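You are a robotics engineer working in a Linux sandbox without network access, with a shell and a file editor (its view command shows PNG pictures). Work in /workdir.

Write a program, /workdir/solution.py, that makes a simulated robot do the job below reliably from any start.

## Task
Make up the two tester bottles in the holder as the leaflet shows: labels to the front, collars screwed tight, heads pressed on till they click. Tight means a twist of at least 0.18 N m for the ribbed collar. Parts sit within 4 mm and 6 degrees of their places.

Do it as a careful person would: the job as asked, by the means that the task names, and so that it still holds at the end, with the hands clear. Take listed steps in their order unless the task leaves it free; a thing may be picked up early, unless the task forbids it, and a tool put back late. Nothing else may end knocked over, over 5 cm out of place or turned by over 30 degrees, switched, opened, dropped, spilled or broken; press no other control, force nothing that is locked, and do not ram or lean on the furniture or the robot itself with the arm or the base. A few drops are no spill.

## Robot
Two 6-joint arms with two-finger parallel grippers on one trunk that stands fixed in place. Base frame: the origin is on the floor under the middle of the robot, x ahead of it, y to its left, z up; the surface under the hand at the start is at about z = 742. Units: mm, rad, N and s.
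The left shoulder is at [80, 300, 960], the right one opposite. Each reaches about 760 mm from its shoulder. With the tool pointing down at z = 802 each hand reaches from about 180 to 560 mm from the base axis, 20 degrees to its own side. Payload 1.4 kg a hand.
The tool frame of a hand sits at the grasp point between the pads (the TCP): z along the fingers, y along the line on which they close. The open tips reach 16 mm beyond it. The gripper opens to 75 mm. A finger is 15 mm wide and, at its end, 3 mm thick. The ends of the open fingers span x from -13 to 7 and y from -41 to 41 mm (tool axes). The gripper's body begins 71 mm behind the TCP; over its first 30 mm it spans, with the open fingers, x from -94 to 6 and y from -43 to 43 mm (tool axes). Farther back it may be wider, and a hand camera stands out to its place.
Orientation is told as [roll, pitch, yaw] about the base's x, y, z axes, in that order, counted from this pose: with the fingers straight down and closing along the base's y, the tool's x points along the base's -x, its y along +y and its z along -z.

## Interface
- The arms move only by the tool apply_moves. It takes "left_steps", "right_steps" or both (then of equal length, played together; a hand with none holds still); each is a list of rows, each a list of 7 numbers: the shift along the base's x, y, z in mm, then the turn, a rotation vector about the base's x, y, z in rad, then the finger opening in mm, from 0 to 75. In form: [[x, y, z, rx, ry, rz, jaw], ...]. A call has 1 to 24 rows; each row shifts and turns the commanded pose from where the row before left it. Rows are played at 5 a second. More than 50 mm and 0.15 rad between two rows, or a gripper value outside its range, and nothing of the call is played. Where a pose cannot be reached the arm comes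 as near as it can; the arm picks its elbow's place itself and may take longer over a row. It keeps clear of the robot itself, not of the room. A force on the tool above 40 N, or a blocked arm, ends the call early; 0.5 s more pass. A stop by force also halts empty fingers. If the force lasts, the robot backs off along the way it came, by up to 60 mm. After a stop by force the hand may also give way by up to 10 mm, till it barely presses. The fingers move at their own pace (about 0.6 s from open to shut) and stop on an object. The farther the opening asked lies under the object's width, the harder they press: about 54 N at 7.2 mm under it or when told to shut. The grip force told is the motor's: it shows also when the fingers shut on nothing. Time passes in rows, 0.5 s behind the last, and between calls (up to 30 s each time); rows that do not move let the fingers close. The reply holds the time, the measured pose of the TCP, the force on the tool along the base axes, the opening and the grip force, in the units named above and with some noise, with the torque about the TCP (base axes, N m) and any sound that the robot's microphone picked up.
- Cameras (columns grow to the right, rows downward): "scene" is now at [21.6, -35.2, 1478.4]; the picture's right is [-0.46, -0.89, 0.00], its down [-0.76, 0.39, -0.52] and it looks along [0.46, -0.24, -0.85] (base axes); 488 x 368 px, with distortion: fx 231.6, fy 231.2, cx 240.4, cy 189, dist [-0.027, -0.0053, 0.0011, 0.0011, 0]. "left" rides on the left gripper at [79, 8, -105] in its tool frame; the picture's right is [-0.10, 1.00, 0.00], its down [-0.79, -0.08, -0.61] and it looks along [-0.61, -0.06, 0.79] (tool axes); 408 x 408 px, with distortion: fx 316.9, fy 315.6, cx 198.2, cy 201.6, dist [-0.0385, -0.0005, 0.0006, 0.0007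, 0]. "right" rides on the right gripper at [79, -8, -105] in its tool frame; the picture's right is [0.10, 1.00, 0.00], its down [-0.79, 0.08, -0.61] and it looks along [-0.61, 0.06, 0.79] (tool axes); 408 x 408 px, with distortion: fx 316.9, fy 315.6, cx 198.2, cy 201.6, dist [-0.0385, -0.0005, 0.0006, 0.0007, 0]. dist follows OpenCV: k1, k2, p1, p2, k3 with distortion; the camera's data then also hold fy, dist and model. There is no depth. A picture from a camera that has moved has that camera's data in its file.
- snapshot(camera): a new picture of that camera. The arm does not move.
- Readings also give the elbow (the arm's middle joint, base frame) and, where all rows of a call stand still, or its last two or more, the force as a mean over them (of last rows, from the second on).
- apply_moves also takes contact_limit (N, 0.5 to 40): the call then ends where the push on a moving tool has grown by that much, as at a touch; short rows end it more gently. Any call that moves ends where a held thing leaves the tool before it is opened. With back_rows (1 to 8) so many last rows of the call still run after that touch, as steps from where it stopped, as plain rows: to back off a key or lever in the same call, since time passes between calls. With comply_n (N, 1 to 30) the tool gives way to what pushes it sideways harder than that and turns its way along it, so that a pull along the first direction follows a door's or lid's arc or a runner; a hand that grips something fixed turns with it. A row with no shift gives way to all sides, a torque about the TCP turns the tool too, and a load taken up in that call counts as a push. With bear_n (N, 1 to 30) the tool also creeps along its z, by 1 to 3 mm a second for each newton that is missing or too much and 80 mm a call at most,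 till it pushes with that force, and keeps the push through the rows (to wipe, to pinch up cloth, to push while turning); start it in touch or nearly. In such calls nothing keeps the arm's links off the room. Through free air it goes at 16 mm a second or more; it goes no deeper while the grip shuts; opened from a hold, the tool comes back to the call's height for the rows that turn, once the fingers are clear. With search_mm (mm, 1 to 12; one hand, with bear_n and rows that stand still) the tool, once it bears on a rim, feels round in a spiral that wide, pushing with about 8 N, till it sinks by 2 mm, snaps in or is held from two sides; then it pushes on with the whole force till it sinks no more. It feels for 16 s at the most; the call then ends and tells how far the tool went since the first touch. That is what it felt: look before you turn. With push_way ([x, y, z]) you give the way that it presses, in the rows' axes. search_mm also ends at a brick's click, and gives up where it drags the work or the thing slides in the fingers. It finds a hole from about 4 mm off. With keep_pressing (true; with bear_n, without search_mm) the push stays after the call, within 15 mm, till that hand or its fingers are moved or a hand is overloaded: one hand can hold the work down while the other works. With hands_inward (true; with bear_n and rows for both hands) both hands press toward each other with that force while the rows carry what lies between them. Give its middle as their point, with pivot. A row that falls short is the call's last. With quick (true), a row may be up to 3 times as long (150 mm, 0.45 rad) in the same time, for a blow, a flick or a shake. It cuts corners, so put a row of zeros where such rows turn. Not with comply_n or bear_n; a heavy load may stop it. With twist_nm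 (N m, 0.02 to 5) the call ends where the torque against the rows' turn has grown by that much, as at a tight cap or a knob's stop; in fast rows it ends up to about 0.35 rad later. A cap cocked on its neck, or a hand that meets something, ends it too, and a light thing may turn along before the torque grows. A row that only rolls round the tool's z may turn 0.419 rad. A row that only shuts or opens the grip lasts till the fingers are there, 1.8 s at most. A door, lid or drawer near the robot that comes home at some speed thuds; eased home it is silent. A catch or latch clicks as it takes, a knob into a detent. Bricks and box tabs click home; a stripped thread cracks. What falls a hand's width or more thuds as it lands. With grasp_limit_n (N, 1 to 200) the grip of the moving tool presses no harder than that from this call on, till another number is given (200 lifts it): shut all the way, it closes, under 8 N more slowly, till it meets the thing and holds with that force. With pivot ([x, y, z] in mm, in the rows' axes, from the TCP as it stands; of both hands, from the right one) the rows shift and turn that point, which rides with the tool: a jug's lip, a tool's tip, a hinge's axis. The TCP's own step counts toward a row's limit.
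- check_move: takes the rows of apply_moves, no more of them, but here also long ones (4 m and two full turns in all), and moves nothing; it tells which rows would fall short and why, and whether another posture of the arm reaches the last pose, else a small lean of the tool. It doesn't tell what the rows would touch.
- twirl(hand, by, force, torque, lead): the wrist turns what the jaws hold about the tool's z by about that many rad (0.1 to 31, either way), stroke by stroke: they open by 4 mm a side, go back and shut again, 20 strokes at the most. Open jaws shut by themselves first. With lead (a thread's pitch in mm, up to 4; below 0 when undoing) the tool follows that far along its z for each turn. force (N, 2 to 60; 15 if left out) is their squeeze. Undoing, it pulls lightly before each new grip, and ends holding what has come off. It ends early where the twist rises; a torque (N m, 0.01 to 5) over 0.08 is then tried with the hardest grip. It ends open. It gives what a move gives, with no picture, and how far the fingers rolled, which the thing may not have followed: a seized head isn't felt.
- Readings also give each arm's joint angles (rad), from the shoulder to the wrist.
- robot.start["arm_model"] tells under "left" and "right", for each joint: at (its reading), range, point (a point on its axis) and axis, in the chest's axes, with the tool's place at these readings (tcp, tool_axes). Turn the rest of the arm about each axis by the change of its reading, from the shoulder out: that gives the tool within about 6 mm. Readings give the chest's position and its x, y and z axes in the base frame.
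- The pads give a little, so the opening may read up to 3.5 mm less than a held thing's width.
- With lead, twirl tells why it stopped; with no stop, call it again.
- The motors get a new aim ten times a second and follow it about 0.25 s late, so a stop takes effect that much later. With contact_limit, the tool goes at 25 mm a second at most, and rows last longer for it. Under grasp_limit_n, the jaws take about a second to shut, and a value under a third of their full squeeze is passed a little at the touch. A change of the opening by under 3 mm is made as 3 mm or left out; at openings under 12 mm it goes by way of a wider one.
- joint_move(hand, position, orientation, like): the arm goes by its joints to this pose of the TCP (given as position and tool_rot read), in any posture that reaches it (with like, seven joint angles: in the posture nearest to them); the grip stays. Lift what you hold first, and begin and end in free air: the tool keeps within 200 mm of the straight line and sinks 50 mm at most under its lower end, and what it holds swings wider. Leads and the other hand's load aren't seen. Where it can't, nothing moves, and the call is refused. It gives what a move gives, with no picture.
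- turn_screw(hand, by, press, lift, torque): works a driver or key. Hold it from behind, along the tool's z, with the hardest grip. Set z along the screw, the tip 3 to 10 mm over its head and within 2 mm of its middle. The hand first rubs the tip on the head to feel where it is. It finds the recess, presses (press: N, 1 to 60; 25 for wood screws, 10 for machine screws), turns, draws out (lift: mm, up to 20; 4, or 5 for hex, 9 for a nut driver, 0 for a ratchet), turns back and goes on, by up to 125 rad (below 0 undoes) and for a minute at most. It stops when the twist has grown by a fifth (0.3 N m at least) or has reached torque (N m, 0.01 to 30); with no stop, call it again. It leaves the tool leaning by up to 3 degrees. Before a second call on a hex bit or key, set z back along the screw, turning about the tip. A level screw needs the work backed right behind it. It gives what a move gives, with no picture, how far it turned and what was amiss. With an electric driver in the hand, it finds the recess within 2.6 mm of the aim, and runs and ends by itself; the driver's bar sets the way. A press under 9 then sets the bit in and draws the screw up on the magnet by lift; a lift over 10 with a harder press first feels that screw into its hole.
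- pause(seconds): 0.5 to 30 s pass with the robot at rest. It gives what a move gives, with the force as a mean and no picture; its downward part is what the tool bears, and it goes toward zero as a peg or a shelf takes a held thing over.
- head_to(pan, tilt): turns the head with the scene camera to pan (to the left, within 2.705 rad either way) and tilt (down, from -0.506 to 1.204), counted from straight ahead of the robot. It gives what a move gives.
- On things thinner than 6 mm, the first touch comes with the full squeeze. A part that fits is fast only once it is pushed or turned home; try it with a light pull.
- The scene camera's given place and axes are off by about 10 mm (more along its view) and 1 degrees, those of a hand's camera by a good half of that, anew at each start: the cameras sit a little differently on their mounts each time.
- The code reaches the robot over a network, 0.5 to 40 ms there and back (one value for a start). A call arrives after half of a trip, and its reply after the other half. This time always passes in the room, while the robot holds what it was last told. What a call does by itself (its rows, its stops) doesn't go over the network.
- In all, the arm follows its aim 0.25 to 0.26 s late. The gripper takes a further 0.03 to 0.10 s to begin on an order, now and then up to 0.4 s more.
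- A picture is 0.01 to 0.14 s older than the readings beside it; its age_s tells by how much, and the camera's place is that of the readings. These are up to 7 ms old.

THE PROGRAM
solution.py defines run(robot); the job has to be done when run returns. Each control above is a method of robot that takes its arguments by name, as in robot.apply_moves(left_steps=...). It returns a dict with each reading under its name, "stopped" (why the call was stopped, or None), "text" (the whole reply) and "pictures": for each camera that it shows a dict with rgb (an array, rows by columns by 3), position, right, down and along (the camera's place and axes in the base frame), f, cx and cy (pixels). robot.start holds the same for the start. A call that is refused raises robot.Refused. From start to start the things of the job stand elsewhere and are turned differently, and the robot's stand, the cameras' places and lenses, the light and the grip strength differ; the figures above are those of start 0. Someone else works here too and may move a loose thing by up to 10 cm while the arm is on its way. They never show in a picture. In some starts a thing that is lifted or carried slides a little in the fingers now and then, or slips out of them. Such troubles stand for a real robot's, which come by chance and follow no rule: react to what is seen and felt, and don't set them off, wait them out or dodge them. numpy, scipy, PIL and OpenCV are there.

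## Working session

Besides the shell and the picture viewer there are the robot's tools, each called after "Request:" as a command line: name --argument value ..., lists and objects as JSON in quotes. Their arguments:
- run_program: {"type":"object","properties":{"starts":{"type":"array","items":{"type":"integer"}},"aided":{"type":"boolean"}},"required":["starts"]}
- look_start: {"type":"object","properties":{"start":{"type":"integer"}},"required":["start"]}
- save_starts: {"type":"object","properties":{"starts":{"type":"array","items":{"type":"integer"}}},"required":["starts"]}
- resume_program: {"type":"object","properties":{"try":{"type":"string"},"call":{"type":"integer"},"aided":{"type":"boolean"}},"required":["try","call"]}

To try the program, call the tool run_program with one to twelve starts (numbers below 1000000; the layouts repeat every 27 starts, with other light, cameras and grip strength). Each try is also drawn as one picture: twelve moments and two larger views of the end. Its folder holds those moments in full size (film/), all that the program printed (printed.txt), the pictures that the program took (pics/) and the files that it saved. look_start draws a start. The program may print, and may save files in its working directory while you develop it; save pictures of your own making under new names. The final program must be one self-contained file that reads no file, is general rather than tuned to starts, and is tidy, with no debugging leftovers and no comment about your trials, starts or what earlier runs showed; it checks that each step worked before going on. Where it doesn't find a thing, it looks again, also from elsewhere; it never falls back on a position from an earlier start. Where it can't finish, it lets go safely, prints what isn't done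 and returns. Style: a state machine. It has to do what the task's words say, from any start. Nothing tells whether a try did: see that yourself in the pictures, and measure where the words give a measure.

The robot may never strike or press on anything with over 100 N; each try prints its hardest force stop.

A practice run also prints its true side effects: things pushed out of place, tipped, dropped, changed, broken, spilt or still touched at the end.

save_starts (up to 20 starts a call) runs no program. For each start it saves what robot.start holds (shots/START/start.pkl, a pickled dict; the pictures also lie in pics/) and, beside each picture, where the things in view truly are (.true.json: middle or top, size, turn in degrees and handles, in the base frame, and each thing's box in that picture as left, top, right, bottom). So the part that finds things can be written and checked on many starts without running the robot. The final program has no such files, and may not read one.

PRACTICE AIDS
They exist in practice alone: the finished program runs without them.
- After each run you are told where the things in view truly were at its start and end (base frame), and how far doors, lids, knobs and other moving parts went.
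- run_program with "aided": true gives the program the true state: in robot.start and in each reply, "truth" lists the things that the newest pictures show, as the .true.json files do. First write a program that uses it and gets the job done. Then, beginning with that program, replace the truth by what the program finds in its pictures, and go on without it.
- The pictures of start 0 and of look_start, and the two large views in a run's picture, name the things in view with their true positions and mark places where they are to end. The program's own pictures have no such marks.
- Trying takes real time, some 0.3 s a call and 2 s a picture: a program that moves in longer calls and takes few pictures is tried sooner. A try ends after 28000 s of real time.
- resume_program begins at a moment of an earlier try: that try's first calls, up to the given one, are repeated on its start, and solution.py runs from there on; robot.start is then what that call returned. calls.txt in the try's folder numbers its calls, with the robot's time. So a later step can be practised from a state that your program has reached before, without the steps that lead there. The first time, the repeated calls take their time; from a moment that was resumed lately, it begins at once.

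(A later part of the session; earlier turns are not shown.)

```bash
cd /workdir && cat src/g_hands.py src/h_eyes.py src/e_finder.py
```

```text
# --------------------------------------------------------------------------------------- moving

class Hand:
    """Moves one arm and its fingers. Poses are the tool's true ones, as far as the world knows them."""
    ROWS = 24
    PARKED = 50 * DEG
    GIVE_PER_NM = 1 / np.array([80, 80, 80, 10, 10, 10]) + Arm.SAG_PER_NM

    def __init__(self, robot, planner, arm):
        self.robot, self.planner, self.world, self.arm = robot, planner, planner.world, arm
        self.aim, self.opening, self.reply = arm.read_pose, WIDE_OPEN, robot.start

    @property
    def load(self):
        return next((thing for thing in self.world.things if thing.hand is self.arm), None)

    def play(self, aims, **options):
        """Leads the commanded pose through some aims, a row for each."""
        poses = np.array([self.aim, *aims])
        steps = step_between(poses[:-1], poses[1:])
        rows = np.column_stack([steps[:, 3:], steps[:, :3], [self.opening] * len(steps)]).tolist()
        for first in range(0, len(rows), self.ROWS):
            self.reply = self.robot.apply_moves(**{self.arm.name + "_steps": rows[first:first + self.ROWS]}, **options)
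            for arm in self.world.arms.values():
                arm.take_readings(self.reply)
            if self.reply["stopped"] or "short" in self.reply["text"]:
                self.aim = self.arm.read_pose
                raise Trouble(f"the {self.arm.name} arm {self.reply['stopped'] or 'fell short'}")
        self.aim = poses[-1]

    def lag(self):
        """How far the tool stands from its aim: under 3 mm in free air, more where it touches something."""
        return np.linalg.norm(origin(self.aim) - origin(self.arm.read_pose))

    def bearing(self):
        """The force with which the tool presses down."""
        return self.reply[self.arm.name + "_contact_force"][2]

    def follow(self, joints, stride, **options):
        """Moves along a close row of joint readings, by up to stride mm a row and gentler at both ends."""
        joints = np.vstack([joints_for(self.arm.side, self.aim), joints])
        if joint_room(joints).min() < min(0, joint_room(joints[0])):
            raise Trouble(f"the {self.arm.name} arm is at the end of its reach")
        poses = link_frames(self.arm.side, joints)[-1]
        pieces = step_between(poses[:-1], poses[1:])
        lengths = np.maximum(np.linalg.norm(pieces[:, 3:], axis=1), 330 * np.linalg.norm(pieces[:, :3], axis=1))
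        covered = np.concatenate([[0], np.cumsum(lengths)])
        pace = np.ones(int(covered[-1] / stride) + 2)
        pace[[0, -1]] = 0.5
        marks = np.cumsum(pace) / pace.sum() * covered[-1]
        self.play(link_frames(self.arm.side, np.column_stack([np.interp(marks, covered, joint) for joint in joints.T]))[-1], **options)
        if self.lag() < 3:
            self.aim = stepped(self.aim, 0.3 * step_between(self.aim, self.arm.read_pose))

    def move(self, tool, stride=12):
        """Moves straight to a pose."""
        start = self.arm.frames(joints_for(self.arm.side, self.aim))[-1]
        self.follow(self.arm.solve(stepped(start, np.linspace(0, 1, 30)[1:, None] * step_between(start, tool))), stride)

    def withdraw(self, tool=None):
        """Backs off, or moves straight to a pose, with the tool turned as much as the arm's reach needs."""
        turns = np.array(sorted(itertools.product(range(-15, 16, 5), repeat=3), key=np.linalg.norm)) * DEG
        ends = stepped(backed_off(self.arm.pose) if tool is None else tool, np.hstack([turns, 0 * turns]))
        self.move(ends[np.argmax(joint_room(self.arm.solve(ends)) > 0.02)])

    def settle(self, tool, within):
        """Moves to a pose and works off what the joints' friction leaves over; it stays higher if it bears on something."""
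        for _ in range(4):
            self.move(tool, 8)
            if self.bearing() > 7:
                tool = shift(1.5 * Z) @ tool
            elif np.linalg.norm((origin(tool) - origin(self.arm.pose)) * [1, 1, 0.5]) < within:
                break

    def twist(self, tools, stride, torque):
        """Turns what is gripped along a row of poses; tells whether the twist rose to the torque."""
        try:
            self.follow(self.arm.solve(tools[1:]), stride, twist_nm=torque)
        except Trouble:
            if "torque" not in (self.reply["stopped"] or ""):
                raise
            return True
        return False

    def press(self, tool, newtons):
        """Presses straight down through a pose, harder and harder up to a force; tells whether it clicked.
        The aim leads by what each soft joint gives, so that the tool does not swerve."""
        arm = self.arm
        for push in np.arange(1.0, 30, 1.5):
            sunk = np.clip(origin(tool)[2] - origin(arm.pose)[2], -10, 20)
            torques = push * np.concatenate([np.cross(Z, origin(arm.pose)), -Z]) @ arm.joint_twists() / 1000
            self.follow([arm.solve(shift(-sunk * Z) @ tool) + self.GIVE_PER_NM * torques], 10)
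            if any(sound in str(self.reply.get("heard")) for sound in ("snap", "click")):
                return True
            if self.bearing() > newtons:
                break
        return False

    def margin(self):
        """The room to keep on a free way, given how well the hand's place among the things is known."""
        return 15 + 3 * np.linalg.norm(self.world.doubt(self.world.holder, self.arm, self.arm.pose)[3:])

    def sweep(self, waypoints, stride=40):
        """Moves through free air by the joints, after which the tool stands at its aim."""
        self.follow(np.vstack([np.linspace(a, b, 40)[1:] for a, b in zip(waypoints, waypoints[1:])]), stride)
        lag = self.lag()
        if lag > 3:
            self.aim = self.arm.read_pose
        return lag

    def travel(self, tool):
        """Goes to a pose on a free way."""
        for _ in range(2):
            if self.sweep(self.planner.route(self.arm, self.arm.solve(tool), self.margin()), 28 if self.load else 40) < 6:
                return
        raise Trouble(f"the {self.arm.name} arm is held up")

    def rest_pose(self, azimuth):
        return self.arm.foot @ turn(Z, azimuth) @ shift((270, 0, 80)) @ leaning(0, 15 * DEG)

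    def swing(self, outward=PARKED):
        """Draws the hand up and in, then swings it round: safe before anything is known of the bench."""
        side = self.arm.side
        poses = np.array([self.rest_pose(-side * self.arm.joints[0]), self.rest_pose(side * outward)])
        self.sweep([self.arm.joints, *joints_for(side, poses)])

    def park(self):
        home = self.rest_pose(self.arm.side * self.PARKED)
        if np.linalg.norm(origin(home) - origin(self.arm.pose)) > 60:
            self.travel(home)

    def keep_still(self):
        self.play([self.aim] * 2)

    def open(self, opening):
        if self.opening != opening:
            self.opening = opening
            self.keep_still()

    def shut(self, force):
        self.opening = 0.0
        self.play([self.aim] * 3, grasp_limit_n=force)

# -------------------------------------------------------------------------------------- looking

class Eyes:
    """Takes pictures, keeps the world up to date with them, and searches for what is missing."""

    def __init__(self, robot, planner, hands):
        self.robot, self.planner, self.world, self.hands = robot, planner, planner.world, hands
        self.picture = None

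    def snapshot(self, camera):
        self.picture = Picture(camera, self.robot.snapshot(camera=camera)["pictures"][camera])
        arm = self.world.arms.get(camera)
        if arm:
            arm.move_to(self.picture.read_pose @ inverse(arm.read_mount))
        return self.picture

    def look(self, camera):
        """Updates all known things from a new picture and tells how each matched."""
        known = [thing for thing in self.world.things if thing.known and thing is not self.world.table]
        matches = collections.defaultdict(Match, self.world.observe(self.snapshot(camera), known))
        for bottle in self.world.bottles:
            if matches[bottle].share > 0.4 and self.label_is_behind(bottle):
                self.world.put(bottle, bottle.pose @ turn(Z, np.pi), spread(0, 0), beside=bottle, hand=bottle.hand)
        return matches

    def label_is_behind(self, bottle):
        """Whether the latest picture shows a bottle's label on the side that is taken for its back."""
        picture, camera = self.picture, self.world.camera_pose(self.picture)
        facing = unit(carry(inverse(bottle.pose), origin(camera)) - 80 * Z)[0]
        patch = carry(bottle.pose, [(19.5 * np.sign(facing), y, z) for y in (-10, 0, 10) for z in range(60, 111, 5)])
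        sight, pixels = patch - origin(camera), picture.project(carry(inverse(camera), patch))
        depth = cast(self.world.in_sight(picture.camera, [bottle]), origin(camera), unit(sight), shrink=-4)[0]
        shown = picture.shows(pixels) & (depth > np.linalg.norm(sight, axis=1))
        if abs(facing) < 0.3 or shown.sum() < 9:
            return False
        dye = sample(picture.tone, pixels[shown, None])[:, 0, 1] / PAINT_TONE[bottle.shape.paint, 1]
        return np.mean(dye > 0.55 if facing < 0 else np.abs(dye) < 0.3) > 0.8

    def track(self, thing, camera, slack, frame):
        """Looks at a thing that may have shifted by the slack; tells how it matched."""
        world = self.world
        match = self.look(camera)[thing]
        if match.due >= 10 and match.share < 0.78:
            memory = world.remember()
            world.loosen(thing, slack, frame)
            shifted = world.observe(self.picture, [thing])[thing]
            if shifted.good and shifted.share > match.share + 0.08 and shifted.due > 0.7 * match.due:
                return shifted
            world.recall(memory)
        return match

    def glance(self, camera):
        """Looks, and searches anew for whatever stands loose and does not match any more."""
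        matches = self.look(camera)
        for thing, match in matches.items():
            if match.due >= 40 and match.share < 0.5 and self.world.stands_loose(thing):
                self.find(thing, origin(thing.pose), 140)
        return matches

    def heading_holds(self, thing):
        """Tries a thing at all headings in the latest picture, and turns it if clearly more of its edges show at another."""
        world, trials = self.world, []
        before, front = world.remember(), thing.pose[:3, 0]
        for angle in range(0, 360, 20):
            world.put(thing, thing.pose @ turn(Z, angle * DEG), spread((0, 0, 8), (1, 1, 0)), thing, thing.hand)
            match = world.observe(self.picture, [thing])[thing]
            holds = angle_between(thing.pose[:3, 0], front) < 12 * DEG
            trials.append((match.due * (match.share - 0.5) + 5 * holds, holds, world.remember()))
            world.recall(before)
        _, holds, memory = max(trials, key=lambda trial: trial[0])
        world.recall(before if holds else memory)
        return holds

    def confirm(self, thing, at, frame, beside):
        """Tries whether the latest picture shows a thing at about this pose, and enters it there if so."""
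        memory = self.world.remember()
        self.world.put(thing, at, spread((3, 3, 10), (2, 2, 4)), beside, frame=frame)
        match = self.world.observe(self.picture, [thing])[thing]
        if match.due < 30 or match.share < 0.65:
            self.world.recall(memory)
        return thing.known

    def find(self, thing, near, radius):
        """Looks for a thing in the latest picture."""
        return Finder(self.world, self.picture).find(thing, near, radius)

    def go_and_look(self, arm, points, azimuth=None, distance=280, dip=45 * DEG, behind=()):
        """Brings a hand's camera to see some points; gives the matches, none if there is no such view."""
        hand, points = self.hands[arm], np.atleast_2d(points)
        azimuth = arm.bearing(points.mean(0)) if azimuth is None else azimuth
        tool = self.planner.viewpoint(arm, points, azimuth, distance, hand.margin() + 10, dip, behind)
        if tool is None:
            return collections.defaultdict(Match)
        hand.travel(tool)
        hand.open(WIDE_OPEN)
        return self.look(arm.name)

    def set_camera(self, arm):
        """Finds how a hand's camera sits on its mount from the outline of the fingers."""
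        for opening in (35, WIDE_OPEN):
            self.hands[arm].open(opening)
            self.world.observe(self.snapshot(arm.name), [arm])
# -------------------------------------------------------------------------------------- finding

@functools.cache
def surface(shape):
    """Points on the outside of a shape, with their normals and paints."""
    random, found = np.random.default_rng(0), []
    for way in unit(random.normal(size=(24, 3))):
        eye = shape.middle + 1000 * way
        rays = unit(random.uniform(shape.corners.min(0), shape.corners.max(0), (120, 3)) - eye)
        depth, paint, normal, _ = cast([(shape, np.eye(4))], eye, rays)
        met = np.isfinite(depth)
        found.append(np.column_stack([eye + rays[met] * depth[met, None], normal[met], paint[met]]))
    rows = random.permutation(np.vstack(found))[:300]
    return rows[:, :3], rows[:, 3:6], rows[:, 6].astype(int)


def misfit(tone, paint, normal):
    return np.sum(((tone - lit(paint, normal)) / PAINT_SPREAD[paint]) ** 2, -1)


class Finder:
    """Finds things where a picture's colours are not explained by what is known so far."""
    STRIDE = 3

    def __init__(self, world, picture):
        self.world, self.picture = world, picture
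        self.depth = self.tone = self.rival = None

    def explain(self):
        """Works out for each pixel the depth of what is known, and the misfit that a new thing has to beat."""
        picture, camera = self.picture, self.world.camera_pose(self.picture)
        grid = np.stack(np.meshgrid(*(np.arange(1.0, size, self.STRIDE) for size in picture.size)), -1)
        rays = picture.rays(grid.reshape(-1, 2)) @ camera[:3, :3].T
        depth, paint, normal, _ = cast(self.world.in_sight(picture.camera), origin(camera), rays)
        depth = np.minimum(depth, 1e4)
        ahead = np.all(np.abs((origin(camera) + rays * depth[:, None])[:, :2] - (430, 0)) < (230, 500), 1)
        known = ahead & (paint != PAINT["other"])
        offsets = sample(picture.tone, grid).reshape(-1, 3) - lit(paint, normal)
        self.tone = picture.tone - np.median(offsets[known] if known.any() else offsets, 0)

        def full(values):
            return cv2.resize(values.reshape(*grid.shape[:2], -1).astype(np.float32), tuple(picture.size),
                              interpolation=cv2.INTER_NEAREST)

        as_known = np.sum(((self.tone - full(lit(paint, normal))) / full(PAINT_SPREAD[paint])) ** 2, -1)
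        as_any = np.min([misfit(self.tone, each, 0.7 * Z) for name, each in PAINT.items() if name != "other"], 0)
        self.depth, self.rival = full(depth), np.minimum(np.minimum(as_known, as_any + 6), 12)

    def scores(self, shape, poses):
        """For each pose, how far a shape's paints show inside its outline and not around it; 1 at best."""
        points, normals, paints = surface(shape)
        camera = self.world.camera_pose(self.picture)
        sight, normals = carry(poses, points) - origin(camera), normals @ np.swapaxes(poses[:, :3, :3], 1, 2)
        pixels, reach = self.picture.project(sight @ camera[:3, :3]), np.linalg.norm(sight, axis=-1)

        def evidence(at, paint, normal, distance):
            column, row = np.moveaxis(np.clip(at.round(), 0, self.picture.size - 1).astype(int), -1, 0)
            shown = self.picture.shows(at, 0) & (distance < self.depth[row, column] + 15)
            return shown * np.tanh((self.rival[row, column] - misfit(self.tone[row, column], paint, normal)) / 3)

        facing = np.maximum(-np.sum(sight * normals, -1), 0) / np.sqrt(np.bincount(paints))[paints]
        inside = np.sum(facing * evidence(pixels, paints, normals, reach).clip(-0.2), 1) / facing.sum(1)
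        ways = compass(16)[:, :2]
        outermost = np.take_along_axis(pixels, (pixels @ ways.T).argmax(1)[..., None], 1)
        outermost = np.hstack([outermost, (outermost + np.roll(outermost, 1, 1)) / 2])
        around = outermost + np.vstack([ways, ways]) * (2 + 6 * self.picture.focal[0] / reach.mean(1))[:, None, None]
        return inside - 1.5 * np.maximum(evidence(around, shape.paint, 0.7 * Z, 0), 0).mean(1)

    def guesses(self, shape, near, radius):
        """The likeliest resting poses of a shape, by a particle search over place and heading."""
        random, camera = self.world.random, self.world.camera_pose(self.picture)
        row, column = np.nonzero(self.rival - misfit(self.tone, shape.paint, 0.7 * Z) > 2)
        rays = self.picture.rays(np.column_stack([column, row]).astype(float)) @ camera[:3, :3].T
        attitude = random.integers(-1, len(shape.attitudes), len(rays)).clip(0)
        headings = random.uniform(0, 2 * np.pi, len(rays))
        key, middle = np.moveaxis(carry(turn(Z, headings) @ shape.attitudes[attitude],
                                        [shape.solids[0].corners.mean(0), shape.middle]), 1, 0)
        drop = origin(self.world.table.pose)[2] + BOARD_TOP / 2 + key[:, 2] - origin(camera)[2]
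        spots = (origin(camera) + rays * (drop / np.minimum(rays[:, 2], -0.01))[:, None] + middle - key)[:, :2]

        def allowed(places):
            return (np.linalg.norm(places - near[:2], axis=1) < radius) & self.world.on_bench(places)

        inside = np.flatnonzero(allowed(spots))
        if not len(inside):
            return []
        size = np.ptp(shape.corners, axis=0)[:2].min()
        _, cell, crowd = np.unique((spots[inside] / size).round(), axis=0, return_inverse=True, return_counts=True)
        chance = 1 / np.sqrt(crowd[cell.ravel()])
        drawn = random.choice(inside, 1000 + 600 * len(shape.attitudes), p=chance / chance.sum())
        trials, attitude = np.column_stack([spots, headings])[drawn], attitude[drawn]
        for scatter, kept in ((0.15, 60), (0.15, 40), (0.08, 24), (0.04, 16), (0.02, 12)):
            trials = trials + random.normal(size=trials.shape) * scatter * (size, size, 2.5)
            poses = self.world.resting(shape, shape.attitudes[attitude], trials[:, :2], trials[:, 2])
            scores, best = self.scores(shape, poses) - ~allowed(trials[:, :2]), []
            left = np.where(scores > scores.max() - 0.25 - 4 * scatter, scores, -np.inf)
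            while len(best) < kept and np.isfinite(left.max()):
                best.append(left.argmax())
                spins = shape.round and abs(shape.attitudes[attitude[best[-1]], 2, 2]) > 0.9
                alike = ((np.abs(wrap(trials[:, 2] - trials[best[-1], 2])) < 0.6) | spins) & (attitude == attitude[best[-1]])
                left[alike & (np.linalg.norm(trials[:, :2] - trials[best[-1], :2], axis=1) < 0.7 * size)] = -np.inf
            trials, attitude = np.repeat(trials[best], 40, 0), np.repeat(attitude[best], 40, 0)
        return [poses[index] for index in best if scores[index] > 0.2]

    def try_out(self, thing, guess):
        """Fits a thing to the picture from a guess; gives how well its edges and its colours match."""
        close = self.picture.camera != "scene" and thing not in self.world.floor_heights
        self.world.set_down(thing, guess, 6 if close else 30)
        match = self.world.observe(self.picture, [thing], seek=close)[thing]
        return match, self.scores(thing.shape, thing.pose[None])[0]

    def find(self, thing, near, radius):
        """Looks for a thing within a radius of a point, and enters it in the world if it matches.
        What stood on it goes along."""
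        world, results = self.world, []
        before = world.remember()
        riders = {rider: inverse(thing.pose) @ rider.pose for rider in world.riders(thing)}
        for each in (thing, *riders):
            each.known = False
        bare = world.remember()
        self.explain()
        for guess in self.guesses(thing.shape, near, radius):
            match, score = self.try_out(thing, guess)
            if match.sure and score > (0.25 if self.picture.camera == "scene" else 0.42) and not world.is_sunk(thing):
                results.append((match.share + score - 0.25 * min(tilt(guess), 1), world.remember()))
            world.recall(bare)
        world.recall(max(results, key=lambda result: result[0])[1] if results else before)
        for rider, place in riders.items() if results else ():
            world.put(rider, thing.pose @ place, spread((0.2, 0.2, 2), (1, 1, 0.3)), thing)
        return bool(results)
```

```bash
cd /workdir && cat dev/t18.py dev/t11.py dev/e16.py; sed -n '/^# .*the parts/,$p' src/b_shapes.py | head -5; tail -n 135 src/b_shapes.py
```

```text
from t14 import *
for r in sys.argv[1:]:
    job=jobat(r,'PICK',-1); w=job.world; st=job.step; p=st.part; P=job.planner
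    for s,h in zip(job.steps,np.repeat([BOTTLE_HOLD,RING_HOLD,PUMP_HOLD,COLLAR_HOLD,HEAD_HOLD],2)): s.hold=h
    hold,leans,grips=st.grips(); top=origin(w.table.pose)[2]
    print(r,p.name,'grip pt',carry(p.pose,hold.height*Z)-top*Z,'axis',z_axis(p.pose),'x',p.pose[:3,0])
    for arm in w.arms.values():
        T=p.pose@grips; s=P.strain(arm,T); c=P.handling_cost(arm,T,P.lift_height(p),hold,[p])
        o=f'  {arm.name} reach {np.isfinite(s).sum()} ok {np.isfinite(c).sum()} leans {leans[np.isfinite(c).any(1)]} lift {P.lift_height(p)}'
        if np.isfinite(s).any():
            a,b=P.clearance(arm,arm.solve(T[np.isfinite(s)]),hold.opening,[p],True,20); i=np.minimum(a,b).argmax()
            o+=f' best wall {a[i]:.1f} floor {b[i]:.1f} {limiting(job,arm,T[np.isfinite(s)][i],hold.opening,[p])}'
        print(o)
    t=time.time(); tr=P.transfer(st,16); print('  ->',tr and (tr.arm.name,round(180-tilt(tr.grip)/DEG),tr.stop is not None and (origin(tr.stop),z_axis(tr.stop))),round(time.time()-t,1))
from core import *
def jobat(r,state,k=-1):
    d=rundir(r); f=sorted(glob.glob(d+f'/st/c*_{state}.job'),key=lambda f:int(os.path.basename(f)[1:].split('_')[0]))[k]
    job=load(f,None); L['job']=job; return job
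if __name__=='__main__':
  for r,k in (('027_2',-1),('027_13',7)):
    job=jobat(r,'PICK',k); w=job.world; p=job.step.part; P=job.planner; B=w.pump_board.pose
    print(r,p.name,carry(inverse(B),origin(p.pose)))
    leans=np.arange(20,66,2.5); hold=Hold(13,32,20,(-1,0,10),tuple(range(0,360,5))); grips=hold.grips(leans)
    for x in (20,35,50,62):
        o=''
        for y in (-50,-25,0,25,50):
            at=B@shift((x,y,8)); best=(-99,)
            for arm in w.arms.values():
                tools=at@grips; ok=np.isfinite(P.strain(arm,tools))
                if not ok.any(): continue
                a,b=P.clearance(arm,arm.solve(tools[ok]),hold.opening,[p],True,20); c=np.where(b>0,a,-50); i=c.argmax(); li,ai=np.argwhere(ok)[i]
                best=max(best,(c[i],arm.name[0],leans[li],wrap(ai*5*DEG)/DEG))
            o+=f" | {best[0]:.0f} {best[1]} l{best[2]:.0f} a{best[3]:.0f}"
        print(x,o)
# induced drop, for practice only
_D=dict(plan=None)
_get=_Robot.__getattr__
def _getattr(s,n):
    f=_get(s,n)
    if n!='apply_moves': return f
    def call(**kw):
        job=_L['job']
        if _D['plan'] is None:
            rnd=_D['rnd']=np.random.default_rng(int(np.asarray(s.start['pictures']['scene']['rgb']).sum())+SALT)
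            _D['plan']=[int(rnd.choice(DROP_STEPS))]
        i=next((i for i,x in enumerate(job.steps) if x is job.step),-1)
        h='left' if 'left_steps' in kw else 'right'; R=[list(r) for r in kw[h+'_steps']]
        if job.state is State.CARRY and i in _D['plan'] and job.step.part.hand and job.step.part.hand.name==h and len(R)>8:
            _D['plan'].remove(i); k=int(_D['rnd'].integers(1,len(R)-4))
            R=R[:k+2]; R[-1][6]=R[-2][6]=min(job.step.part.hand.gap+12,75); R+=[[0]*6+[R[-1][6]],[0]*7]
            log('!! DROP step',i,'row',k)
            r=dict(f(**{h+'_steps':R})); r['stopped']='stopped in row 1: the held thing left the tool'; return r
        return f(**kw)
    return call
_Robot.__getattr__=_getattr
                 bounding_planes(bore * out, out) if bore else None)


def pipe(paint, start, end, radius, rims):
    start, end = np.array(start, float), np.array(end, float)
    return barrel(paint, 0, np.linalg.norm(end - start), radius, rims=rims).placed(aligned(shift(start), end - start))


def hull(paint, corners, outline=()):
    edges = [straight_edge(a, b) for a, b in zip(outline, outline[1:])]
    planes = np.unique(ConvexHull(corners).equations.round(5), axis=0)
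    return Solid(paint, np.array(corners, float), planes, np.vstack(edges + [np.zeros((0, 8))]))


def beads(start, end, radius, end_radius=None):
    """A row of balls (centre, radius), which stand in for a moving body when room is checked."""
    ends = np.array([[*start, radius], [*end, end_radius or radius]], float)
    return np.linspace(*ends, int(np.linalg.norm(ends[1, :3] - ends[0, :3]) / max(ends[:, 3].mean(), 5)) + 2)


class Shape:
    """Some solids, the first of which has the paint that the thing is best told by. It can rest with any
    of the directions in ups pointing up, most likely with the first."""

    def __init__(self, solids, balls=(), ups=(Z,)):
        self.solids, self.paint = solids, PAINT[solids[0].paint]
        self.balls = np.vstack([np.zeros((0, 4)), *balls])
        self.edges = np.vstack([solid.edges for solid in solids])
        self.corners = np.vstack([solid.corners for solid in solids])
        self.box = bounding_planes(self.corners, np.vstack([np.eye(3), -np.eye(3)]))
        self.middle = (self.corners.min(0) + self.corners.max(0)) / 2
        self.round = np.isclose(*np.ptp(self.corners, axis=0)[:2])
        turns = np.array([inverse(aligned(np.eye(4), np.array(up))) for up in ups])
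        self.attitudes = shift(-carry(turns, self.corners).min(1) * Z - carry(turns, self.middle) * (X + Y)) @ turns

    def distance(self, points, matters=np.inf):
        """Lower bound of the points' distances, worked out in detail where it is under matters."""
        result = (np.abs(points - self.middle) + self.box[:3, 3] + self.middle).max(-1)
        near = result < matters
        if near.any():
            result[near] = np.min([solid.distance(points[near]) for solid in self.solids], 0)
        return result


# Every thing has its origin in the middle of its foot; its front faces along -x.
PLATE_TOP, POCKET_TOP, POCKET_X, POCKET_Y = 12.0, 52.0, 5.0, 50.0
BOARD_TOP, RACK_TOP, RACK_X, RACK_HOLE_Y = 8.0, 168.0, 48.3, 35.0
SHOULDER_TOP, NECK_TOP = 130.0, 160.0
FLANGE, STEM_STEP, STEM_TOP = 148.0, 176.0, 186.0

HOLDER = Shape([sticker("yellow", (-39.5, 0, PLATE_TOP + 0.1), (21.6, 120.3, 0)),
                block("plate", (0, 0, 5.8), (99.7, 219, 11.6)),
                *(block("pocket", (POCKET_X, y, 32), (54, 72, 40), wall=5.65) for y in (POCKET_Y, -POCKET_Y))])
BOTTLE_BOARD = Shape([block("board", (0, 0, 4), (160, 190, BOARD_TOP))])
RACK_BOARD = Shape([block("board", (0, 0, 4), (160, 210, BOARD_TOP))])
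RACK = Shape([block("board", (RACK_X, 0, RACK_TOP - 1.5), (36, 150, 3.5)),
              *(block("board", (RACK_X, y, 86.5), (35.2, 5.7, 157)) for y in (72.1, -72.1))])
PUMP_BOARD = Shape(RACK_BOARD.solids + RACK.solids)
PEGS = Shape([pipe("board", (-39.9, y, 0), (-39.9, y, BOARD_TOP + 9), 4, ()) for y in (-24.3, -74.5)])
PUMP = Shape([barrel("white", 0, 106, 2.55, rims=(True, False)), barrel("white", 106, 116, 2.55, 6.9, rims=()),
              barrel("white", 116, FLANGE, 6.9, rims=()), barrel("white", FLANGE, 150, 11.6),
              barrel("white", 150, STEM_STEP, 5.9), barrel("white", STEM_STEP, 184.5, 4.3, rims=()),
              barrel("white", 184.5, STEM_TOP, 4.3, 3, rims=(False, True))],
             [beads(2 * Z, 110 * Z, 3), beads(118 * Z, 180 * Z, 7), [(0, 0, 149, 10)]], [(1, 0, 0.06), (1, 0, -0.2)])
COLLAR = Shape([barrel("white", 0, 18, 16, bore=13, rims=(True, False)),
                barrel("white", 18, 20, 16, bore=6.3, rims=(False, True))],
               [beads(11 * out + 5 * Z, 11 * out + 15 * Z, 5) for out in compass(8)], [Z, X, -Z])
HEAD = Shape([barrel("black", 0, 11, 8.3, rims=(True, False)), barrel("black", 11, 21, 12, rims=(True, False)),
              barrel("black", 21, 22, 12, 11.2, rims=(False, True)),
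              pipe("black", (-11.5, 0, 16.5), (-30.5, 0, 16.5), 3.5, ()),
              pipe("black", (-30, 0, 16.6), (-36.3, 0, 12.6), 3.4, (False, True))],
             [[(0, 0, 8, 8), (0, 0, 13, 12)], beads((-14, 0, 16.5), (-35, 0, 14), 4)],
             [Z, (0.24, 1, 0), (0.24, -1, 0), -Z, (0.34, 0, 1)])


def bottle_body(paint, wide=9.9, narrow=3.7):
    """A box with widely rounded sides and shoulder, and a narrowly rounded foot."""
    posts = np.array([(1, 1, 0), (-1, 1, 0), (-1, -1, 0), (1, -1, 0)]) * (19 - wide, 28 - wide, 0)
    top, foot = posts + (SHOULDER_TOP - wide) * Z, posts + narrow * Z
    normals = unit(np.vstack([compass(24), *(compass(16) + up * Z for up in (-1, 0.5, 1.5)), Z, -Z]))
    foot_rim = (foot[:, None] + (wide - narrow) * compass(48)).reshape(-1, 3)
    planes = np.minimum(bounding_planes(top, normals, wide), bounding_planes(foot_rim, normals, narrow))
    edges = []
    for i, out in enumerate((wide - narrow) * compass(4)):
        edges += [straight_edge(foot[i], top[i], (wide, wide)), straight_edge(top[i - 1], top[i], (wide, wide)),
                  straight_edge(foot[i - 1] + out, foot[i] + out, (narrow, narrow))]
    return Solid(paint, (CORNERS + Z) * (19, 28, SHOULDER_TOP / 2), planes, np.vstack(edges))


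def bottle_shape(paint):
    return Shape([bottle_body(paint), barrel(paint, SHOULDER_TOP - 0.1, NECK_TOP, 11.8, bore=8.5),
                  sticker("label", (-19.3, 0, 77.7), (0, 38, 54.8)), sticker("band", (-19.3, 0, 110.7), (0, 38, 11.1))],
                 [beads((x, y, 10), (x, y, 120), 10) for x in (-9, 9) for y in (-18, 0, 18)]
                 + [beads(135 * Z, 148 * Z, 12)], [Z, X, -X, Y, -Y])


def ring_shape(paint):
    return Shape([barrel(paint, 0.15, 11.85, 18.35, bore=13.4)], [[(*(14 * out + 6 * Z), 5) for out in compass(12)]], [Z, X])


# The robot's own parts: a finger (at zero opening) and the palm in the tool's frame, then the links.
FINGER_OUTLINE = np.array([(6.4, 24.16, -52.4), (6, 7.53, -11.81), (5.94, 2.65, 15.72), (4.69, 0.25, 16.34),
                           (-7.51, -0.33, 13.21), (-52.4, 2.21, -37.57)])
FINGER_WAIST = [(6, 7.53, -11.81), (6, 1.1, -11.81), (-29.6, 0.92, -11.81), (-29.6, 4.5, -11.81)]
FINGER_ROOT = [(6.4, 24.16, -52.4), (6, 2.5, -52.4), (-66, 3, -52.4), (-66, 20, -52.4)]


def finger_shape(side):
    mirror = np.array([1, side, 1])
    tip = np.vstack([FINGER_OUTLINE[2:5], [(-7.5, 2.4, 13.2)], FINGER_WAIST]) * mirror
    balls = np.vstack([beads((4, 1.5, 14), (2.5, 4, -12), 2, 3.5), beads((-6, 1.5, 12), (-26, 3, -12), 2, 3),
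                       beads((-1, 1.5, 14), (-12, 4, -12), 2, 3.5), beads((2, 5, -17), (-4, 13, -56), 4, 11),
                       beads((-15, 5, -17), (-30, 13, -56), 4, 11), beads((-30, 4, -17), (-58, 13, -56), 4, 11),
                       beads((-72, 13, -63), (-90, 13, -66), 11)])
    return Shape([hull("black", tip, FINGER_OUTLINE * mirror),
                  hull("black", np.vstack([FINGER_WAIST, FINGER_ROOT]) * mirror),
                  hull("black", ((-46, 13.5, -62) + CORNERS * (52.5, 11, 10)) * mirror)], [balls * [1, side, 1, 1]])


FINGERS = {side: finger_shape(side) for side in (1, -1)}
PALM = Shape([block("black", (-44, 0, -76), (101, 88, 30)), pipe("black", (-44, 0, -195), (-44, 0, -90), 30, ())],
             [beads((x, -30, -77), (x, 30, -77), 16) for x in (-8, -32, -56, -80)]
             + [beads((-44, 0, -110), (-44, 0, -180), 33), [(-80, 0, -100, 18)]])
HAND_CAMERA = Shape([block("black", (88, 0, -124), (36, 46, 50)), pipe("black", (-16, 0, -124), (85, 0, -130), 12, ())],
                    [beads((86, 0, -114), (90, 0, -134), 22), beads((-10, 0, -124), (70, 0, -130), 13)])
LINKS = [Shape([pipe("other", start - radius * unit(end - start), end + radius * unit(end - start), radius, ())
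                for start, end, radius in rods], [beads(*rod) for rod in rods])
         for rods in ([(0 * Z, UPPER_ARM * Z, 50)], [(0 * Z, FOREARM * Z, 45)],
                      [(0 * Z, WRIST_LINK * Z, 40), (-59 * X + 40 * Z, -59 * X + WRIST_LINK * Z, 39)])]
TRUNK = Shape([block("other", (-38, 0, 433), (400, 880, 866)), block("other", (-50, 0, 1200), (200, 130, 700)),
               *(pipe("other", (60, y, 700), (60, y, 1090), 60, ()) for y in (300, -300))])
TABLE = Shape([block("wood", (500, 0, -50), (1400, 2400, 100))])
BACKDROP = Shape([block("other", (445, 0, 300), (400, 2400, 600))])
```

```bash
cd /workdir && cat dev/core.py dev/t14.py; cat dev/z_dev.py; cat lg.sh; ls runs | tail -15; ls runs/035_*56*
```

```text
import glob,os
os.environ.setdefault('OMP_NUM_THREADS','1');os.environ.setdefault('OPENBLAS_NUM_THREADS','1')
for _f in sorted(glob.glob('/workdir/src/[a-y]_*.py'))+['/workdir/dev/z_dev.py']: exec(compile(open(_f).read(),_f,'exec'))
np.set_printoptions(suppress=True,linewidth=200,precision=2)
L=_L;load=_load;short=_short;rel=_rel;true=_true
def rundir(r): return sorted(glob.glob(f'/workdir/runs/{r}*' if '_' not in r else f'/workdir/runs/{r.split("_")[0]}_start{r.split("_")[1]}'))[0]
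def replay(r,n):
    d=rundir(r);job=_load(f'{d}/st/p{int(n):03d}.job',None);_L['job']=job
    cam,data,_L['truth']=pickle.load(open(f'{d}/st/p{int(n):03d}.pkl','rb'));data['rgb']=cv2.imdecode(data['rgb'],1)
    pic=Picture(cam,data);pic.rgb=data['rgb'];arm=job.world.arms.get(cam)
    for t,c in zip(job.world.bottles,COLOURS): t.shape=bottle_shape(c)
    for t,c in zip(job.world.rings,COLOURS): t.shape=ring_shape(c)
    if arm: arm.move_to(pic.read_pose@inverse(arm.read_mount))
    job.eyes.picture=pic
    return job,pic
def draw(w,pic,k=1.5,label=''):
    im=cv2.resize(pic.rgb,None,fx=k,fy=k,interpolation=cv2.INTER_CUBIC)
    ts=[t for t in w.things[1:] if t.known]
    if ts:
        o=w.outline(pic,ts)[0]
        for p in ((o.pixel+.5)*k-.5).round().astype(int): im[p[1],p[0]]=(255,255,0) if im[p[1],p[0]].mean()<150 else (255,0,0)
    if pic.camera!='scene': im=np.ascontiguousarray(im[::-1,::-1])
    cv2.putText(im,label,(3,14),0,.5,(0,255,255),1);return im
def sheet(ims,cols):
    H=max(i.shape[0] for i in ims);W=max(i.shape[1] for i in ims)
    ims=[np.pad(i,((0,H-i.shape[0]),(0,W-i.shape[1]),(0,0))) for i in ims];cols=min(cols,len(ims));ims+=[ims[0]*0]*(-len(ims)%cols)
    cv2.imwrite('/tmp/m.png',np.vstack([np.hstack(ims[i:i+cols]) for i in range(0,len(ims),cols)])[...,::-1])
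from t11 import *
def limiting(job,arm,T,opening,skip):
    fr=arm.frames(arm.solve(T)); P=job.planner; w=job.world
    groups={'fing':(fr[-1],finger_balls(opening)),'palm':(fr[-1],PALM.balls+[0,0,0,4]),'cam':(fr[-1],HAND_CAMERA.balls+[0,0,0,4]),'fore':(fr[2],LINKS[1].balls),'link':(fr[3],LINKS[2].balls)}
    obs=[(short(t),(t.shape,t.pose)) for t in w.things[1:] if t.known and t not in skip and t is not w.pump_board]+[('bar',(Shape(RACK.solids[:1]),w.pump_board.pose)),('post',(Shape(RACK.solids[1:]),w.pump_board.pose)),('trunk',(TRUNK,arm.stand())),('back',(BACKDROP,w.holder.pose))]
    return min((round(float(P.gap_to([b],carry(F,bl[:,:3]),bl[:,3],40))),g,n) for g,(F,bl) in groups.items() for n,b in obs)
if __name__=='__main__':
    job=jobat('027_2','PICK',-1); w=job.world; p=job.step.part; P=job.planner; B=w.pump_board.pose; arm=w.arms['right']
    w.set_down(p,B@shift((55,25,8)),1)
    S=P.rake_strokes(p,heading(B)+np.pi,50)
    N=np.array([g.ravel() for g in np.meshgrid((15, 30, 40, 50), (-90, 90), range(-15, 46, 15))]).T
    for i,n in enumerate(N):
        if n[0]<40: continue
        print(n,round(P.strain(arm,S[:,i]).max(),1),*[limiting(job,arm,S[k,i],0,[p]) for k in (2,3,4)],P.clearance(arm,arm.solve(S[:4,i]),0,[p],True,20)[1].min().round())

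# ---- development harness
import pickle, os, time, io, traceback, sys
np.set_printoptions(suppress=True, linewidth=220, precision=1)
_G = globals()
_L = dict(calls=0, pics=0, job=None, f=None, truth={}, clock=0)
def log(*a):
    print(*a, file=_L['f'], flush=True)
def _short(t):
    w = _L['job'].world
    n = ''.join(x[:2] for x in t.name.split())
    for g in (w.pumps, w.collars, w.heads):
        if t in g: n += str(g.index(t))
    return n
def _statics():
    d = {k: v for k, v in _G.items() if isinstance(v, (Shape, Hold, type)) and not k.startswith('_')}
    d.update({f'State.{s.name}': s for s in State})
    return d
def _dump(job, path):
    ids = {id(v): k for k, v in _statics().items()}; ids[id(job.robot)] = 'robot'
    class P(pickle.Pickler):
        def persistent_id(self, o):
            return 'none' if isinstance(o, Picture) else ids.get(id(o))
    with open(path, 'wb') as f: P(f).dump(job)
def _load(path, robot):
    d = _statics(); d['robot'] = robot; d['none'] = None
    class U(pickle.Unpickler):
        def persistent_load(self, k): return d[k]
    job = U(open(path, 'rb')).load(); w = job.world
    if not hasattr(w, 'floor_heights'): w.floor_heights = {w.holder: PLATE_TOP, w.bottle_board: BOARD_TOP, w.pump_board: BOARD_TOP}
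    if not hasattr(job, 'fallback'): job.fallback = State.CHOOSE
    if job.transfer and not hasattr(job.transfer, 'hold'): job.transfer.hold = job.step.hold
    return job
class _Robot:
    def __init__(s, r): s._r = r; s.start = r.start; s.Refused = r.Refused
    def __getattr__(s, n):
        def call(**kw):
            _L['calls'] += 1
            r = getattr(s._r, n)(**kw)
            if n == 'snapshot':
                _L['pics'] += 1; _L['truth'] = r.get('truth') or []
                job = _L['job']; d = dict(r['pictures'][kw['camera']]); d['rgb'] = cv2.imencode('.png', np.asarray(d['rgb']))[1]
                pickle.dump((kw['camera'], d, _L['truth']), open(f"st/p{_L['pics']:03d}.pkl", 'wb')); _dump(job, f"st/p{_L['pics']:03d}.job")
            elif n == 'apply_moves':
                h = 'left' if 'left_steps' in kw else 'right'; R = np.array(kw[h + '_steps'])
                o = {k: v for k, v in kw.items() if not k.endswith('steps')}
                extra = {k: v for k, v in r.items() if not k.startswith(('left_', 'right_', 'left joints', 'right joints', 'chest', 'head', 'text', 'pictures', 'clock', 'truth', 'stop'))}
                log(f"   c{_L['calls']} t{r['clock']:.0f} {h[0]} n{len(R)} d{R[:, :3].sum(0)} r{R[:, 3:6].sum(0) / DEG} j{R[-1, 6]:.0f} {o or ''} -> {np.array(r[h + '_position'])} F{np.array(r[h + '_contact_force'])} M{r[h + '_moment']} g{r[h + '_finger_gap']}/{r[h + '_finger_force']} {(r['stopped'] or '')[:70]} {extra or ''}{_yaw(r)}")
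            elif n != 'head_to':
                log(f"   c{_L['calls']} {n} {kw}", {k: v for k, v in r.items() if not k.startswith(('chest', 'head', 'text', 'pictures', 'truth')) and not any(x in k for x in ('elbow', 'joint', 'rot'))})
            return r
        return call
_NM = {'holder': 'bottle holder', 'green ring': 'green neck ring', 'pink ring': 'pink neck ring', 'collar': 'ribbed collar', 'head': 'pump head'}
def _true(t):
    c = carry(t.pose, t.shape.middle)
    T = [x for x in _L['truth'] if x['name'] == _NM.get(t.name, t.name)]
    return min(T, key=lambda x: np.linalg.norm(c - x['centre'])) if T else None
def _yaw(r):
    job = _L['job']
    if job.state is not State.TIGHTEN or not r.get('truth'): return ''
    _L['truth'] = r['truth']; a, b = _true(job.step.part), _true(job.step.base)
    return f" Y{(b['yaw'] - a['yaw']) % 360:.0f}" if a and b else ''
def _rel(job):
    st = job.step
    if not st or not st.part.known: return ''
    p = st.part; o = ''
    r = to_twist(inverse(st.goal) @ p.pose)
    if np.linalg.norm(r[3:5]) < 30: o += f" seat{r[3:]} ax{z_axis(inverse(st.goal) @ p.pose)[:2] / DEG}" + ('' if p.shape.round else f" yaw{r[2] / DEG:.1f}") + f" btilt{tilt(st.base.pose) / DEG:.1f}"
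    if p.hand: o += f" inhand{carry(p.local, st.hold.height * Z)} a{z_axis(p.local)[:2] / DEG}"
    for t in (p, st.base):
        x = _true(t)
        if x: o += f" T{carry(t.pose, t.shape.middle) - x['centre']}" + (f"/{x.get('tilt')}" if x.get('tilt') else '')
    return o
def _wrap(cls, name, after):
    f = getattr(cls, name)
    def g(self, *a, **k):
        r = f(self, *a, **k); after(self, r, *a, **k); return r
    setattr(cls, name, g)
def _after_obs(w, m, pic, subjects, seek=True, **k):
    if seek and _L['f'] and sys._getframe(2).f_code.co_name not in ('try_out', 'heading_holds'): log(f"  p{_L['pics']} {pic.camera[0]} " + ' '.join(f"{_short(k)}{v.due}:{v.share * 100:.0f}" for k, v in m.items() if v.due) + _rel(_L['job']))
_wrap(World, 'observe', _after_obs)
_wrap(Finder, 'find', lambda s, r, t, *a, **k: _L['f'] and log(f"  find {_short(t)} {r} {origin(t.pose)} h{heading(t.pose) / DEG:.0f} t{tilt(t.pose) / DEG:.0f}", (lambda x: x and (x['centre'], x.get('yaw'), x.get('tilt')))(_true(t)) or ''))
_adv = Job.advance
class _Stop(BaseException): pass
def _advance(job):
    i = next((i for i, s in enumerate(job.steps) if s is job.step), -1)
    log(f"== {job.state.name} step{i} {job.step.part.name if job.step else ''} call{_L['calls']} cpu{time.process_time():.0f}")
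    _dump(job, f"st/c{_L['calls']}_{job.state.name}.job")
    if STOP and STOP(job, i): raise _Stop
    _adv(job)
Job.advance = _advance
Trouble.__init__ = lambda s, *a: (Exception.__init__(s, *a), _L['f'] and 'torque grew' not in a[0] and log('!! Trouble', a[0][:110]), None)[2]
def run(robot):
    os.makedirs('st', exist_ok=True); _L['f'] = open('log.txt', 'w'); robot = _Robot(robot)
    if RESUME:
        job = _load(RESUME, robot); _L['calls'] = int(os.path.basename(RESUME)[1:].split('_')[0])
    else: job = Job(robot)
    _L['job'] = job
    try:
        if EXPERIMENT: EXPERIMENT(job)
        else: job.run()
    except _Stop: pass
    except Exception: log(traceback.format_exc()); print(traceback.format_exc()[-400:])
    log(f"end calls{_L['calls']} pics{_L['pics']} cpu{time.process_time():.0f}")
STOP = RESUME = EXPERIMENT = None
_wrap(Hand, 'play', lambda h, r, *a, **k: _L['f'] and h.lag() > 2 and log('      lag', origin(h.aim) - origin(h.arm.read_pose), (joints_for(h.arm.side, h.aim) - h.arm.joints) * 1000))
#!/bin/bash
# lg.sh RUN from to [calls]: log section, pictures reduced to the working part
python3 - "$@" <<'P'
import sys,re,glob
r=sys.argv[1];d=sorted(glob.glob(f'/workdir/runs/{r}*' if '_' not in r else f'/workdir/runs/{r.split("_")[0]}_start{r.split("_")[1]}'))[0]
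N=['grbo','pibo','grri','piri','pu0','pu1','co0','co1','he0','he1'];on=False;i=-1
for l in open(d+'/log.txt'):
    m=re.match(r'== \w+ step(-?\d+)',l)
    if m: i=int(m[1])
    if on and re.search(sys.argv[3],l): break
    on=on or re.search(sys.argv[2],l)
    if not on: continue
    k=l[:7]
    if l.startswith('  p') and k==globals().get('last'): continue
    last=k
    if l.startswith('   ') and len(sys.argv)<5 and not l.startswith('    ^'): continue
    if l.startswith('  p') and i>=0: l=re.sub(r' (ho|bobo|pubo|grbo|pibo|grri|piri|pu\d|co\d|he\d)(\d+:\d+)',lambda m:m[0] if m[1] in(N[i],N[i%2] if i>1 else 'ho',N[4+i%2] if i>5 else '') else '',l)
    print(re.sub(r'\[ ','[',re.sub(r'(?<=\S) +',' ',l.rstrip()))[:330])
P
034_start43
034_start44
034_start45
035_start35
035_start46
035_start50
035_start54
035_start55
035_start56
035_start57
035_start58
035_start59
035_start60
035_start61
035_start63
calls.txt
film
film.png
log.txt
pics
printed.txt
solution.py
st
```

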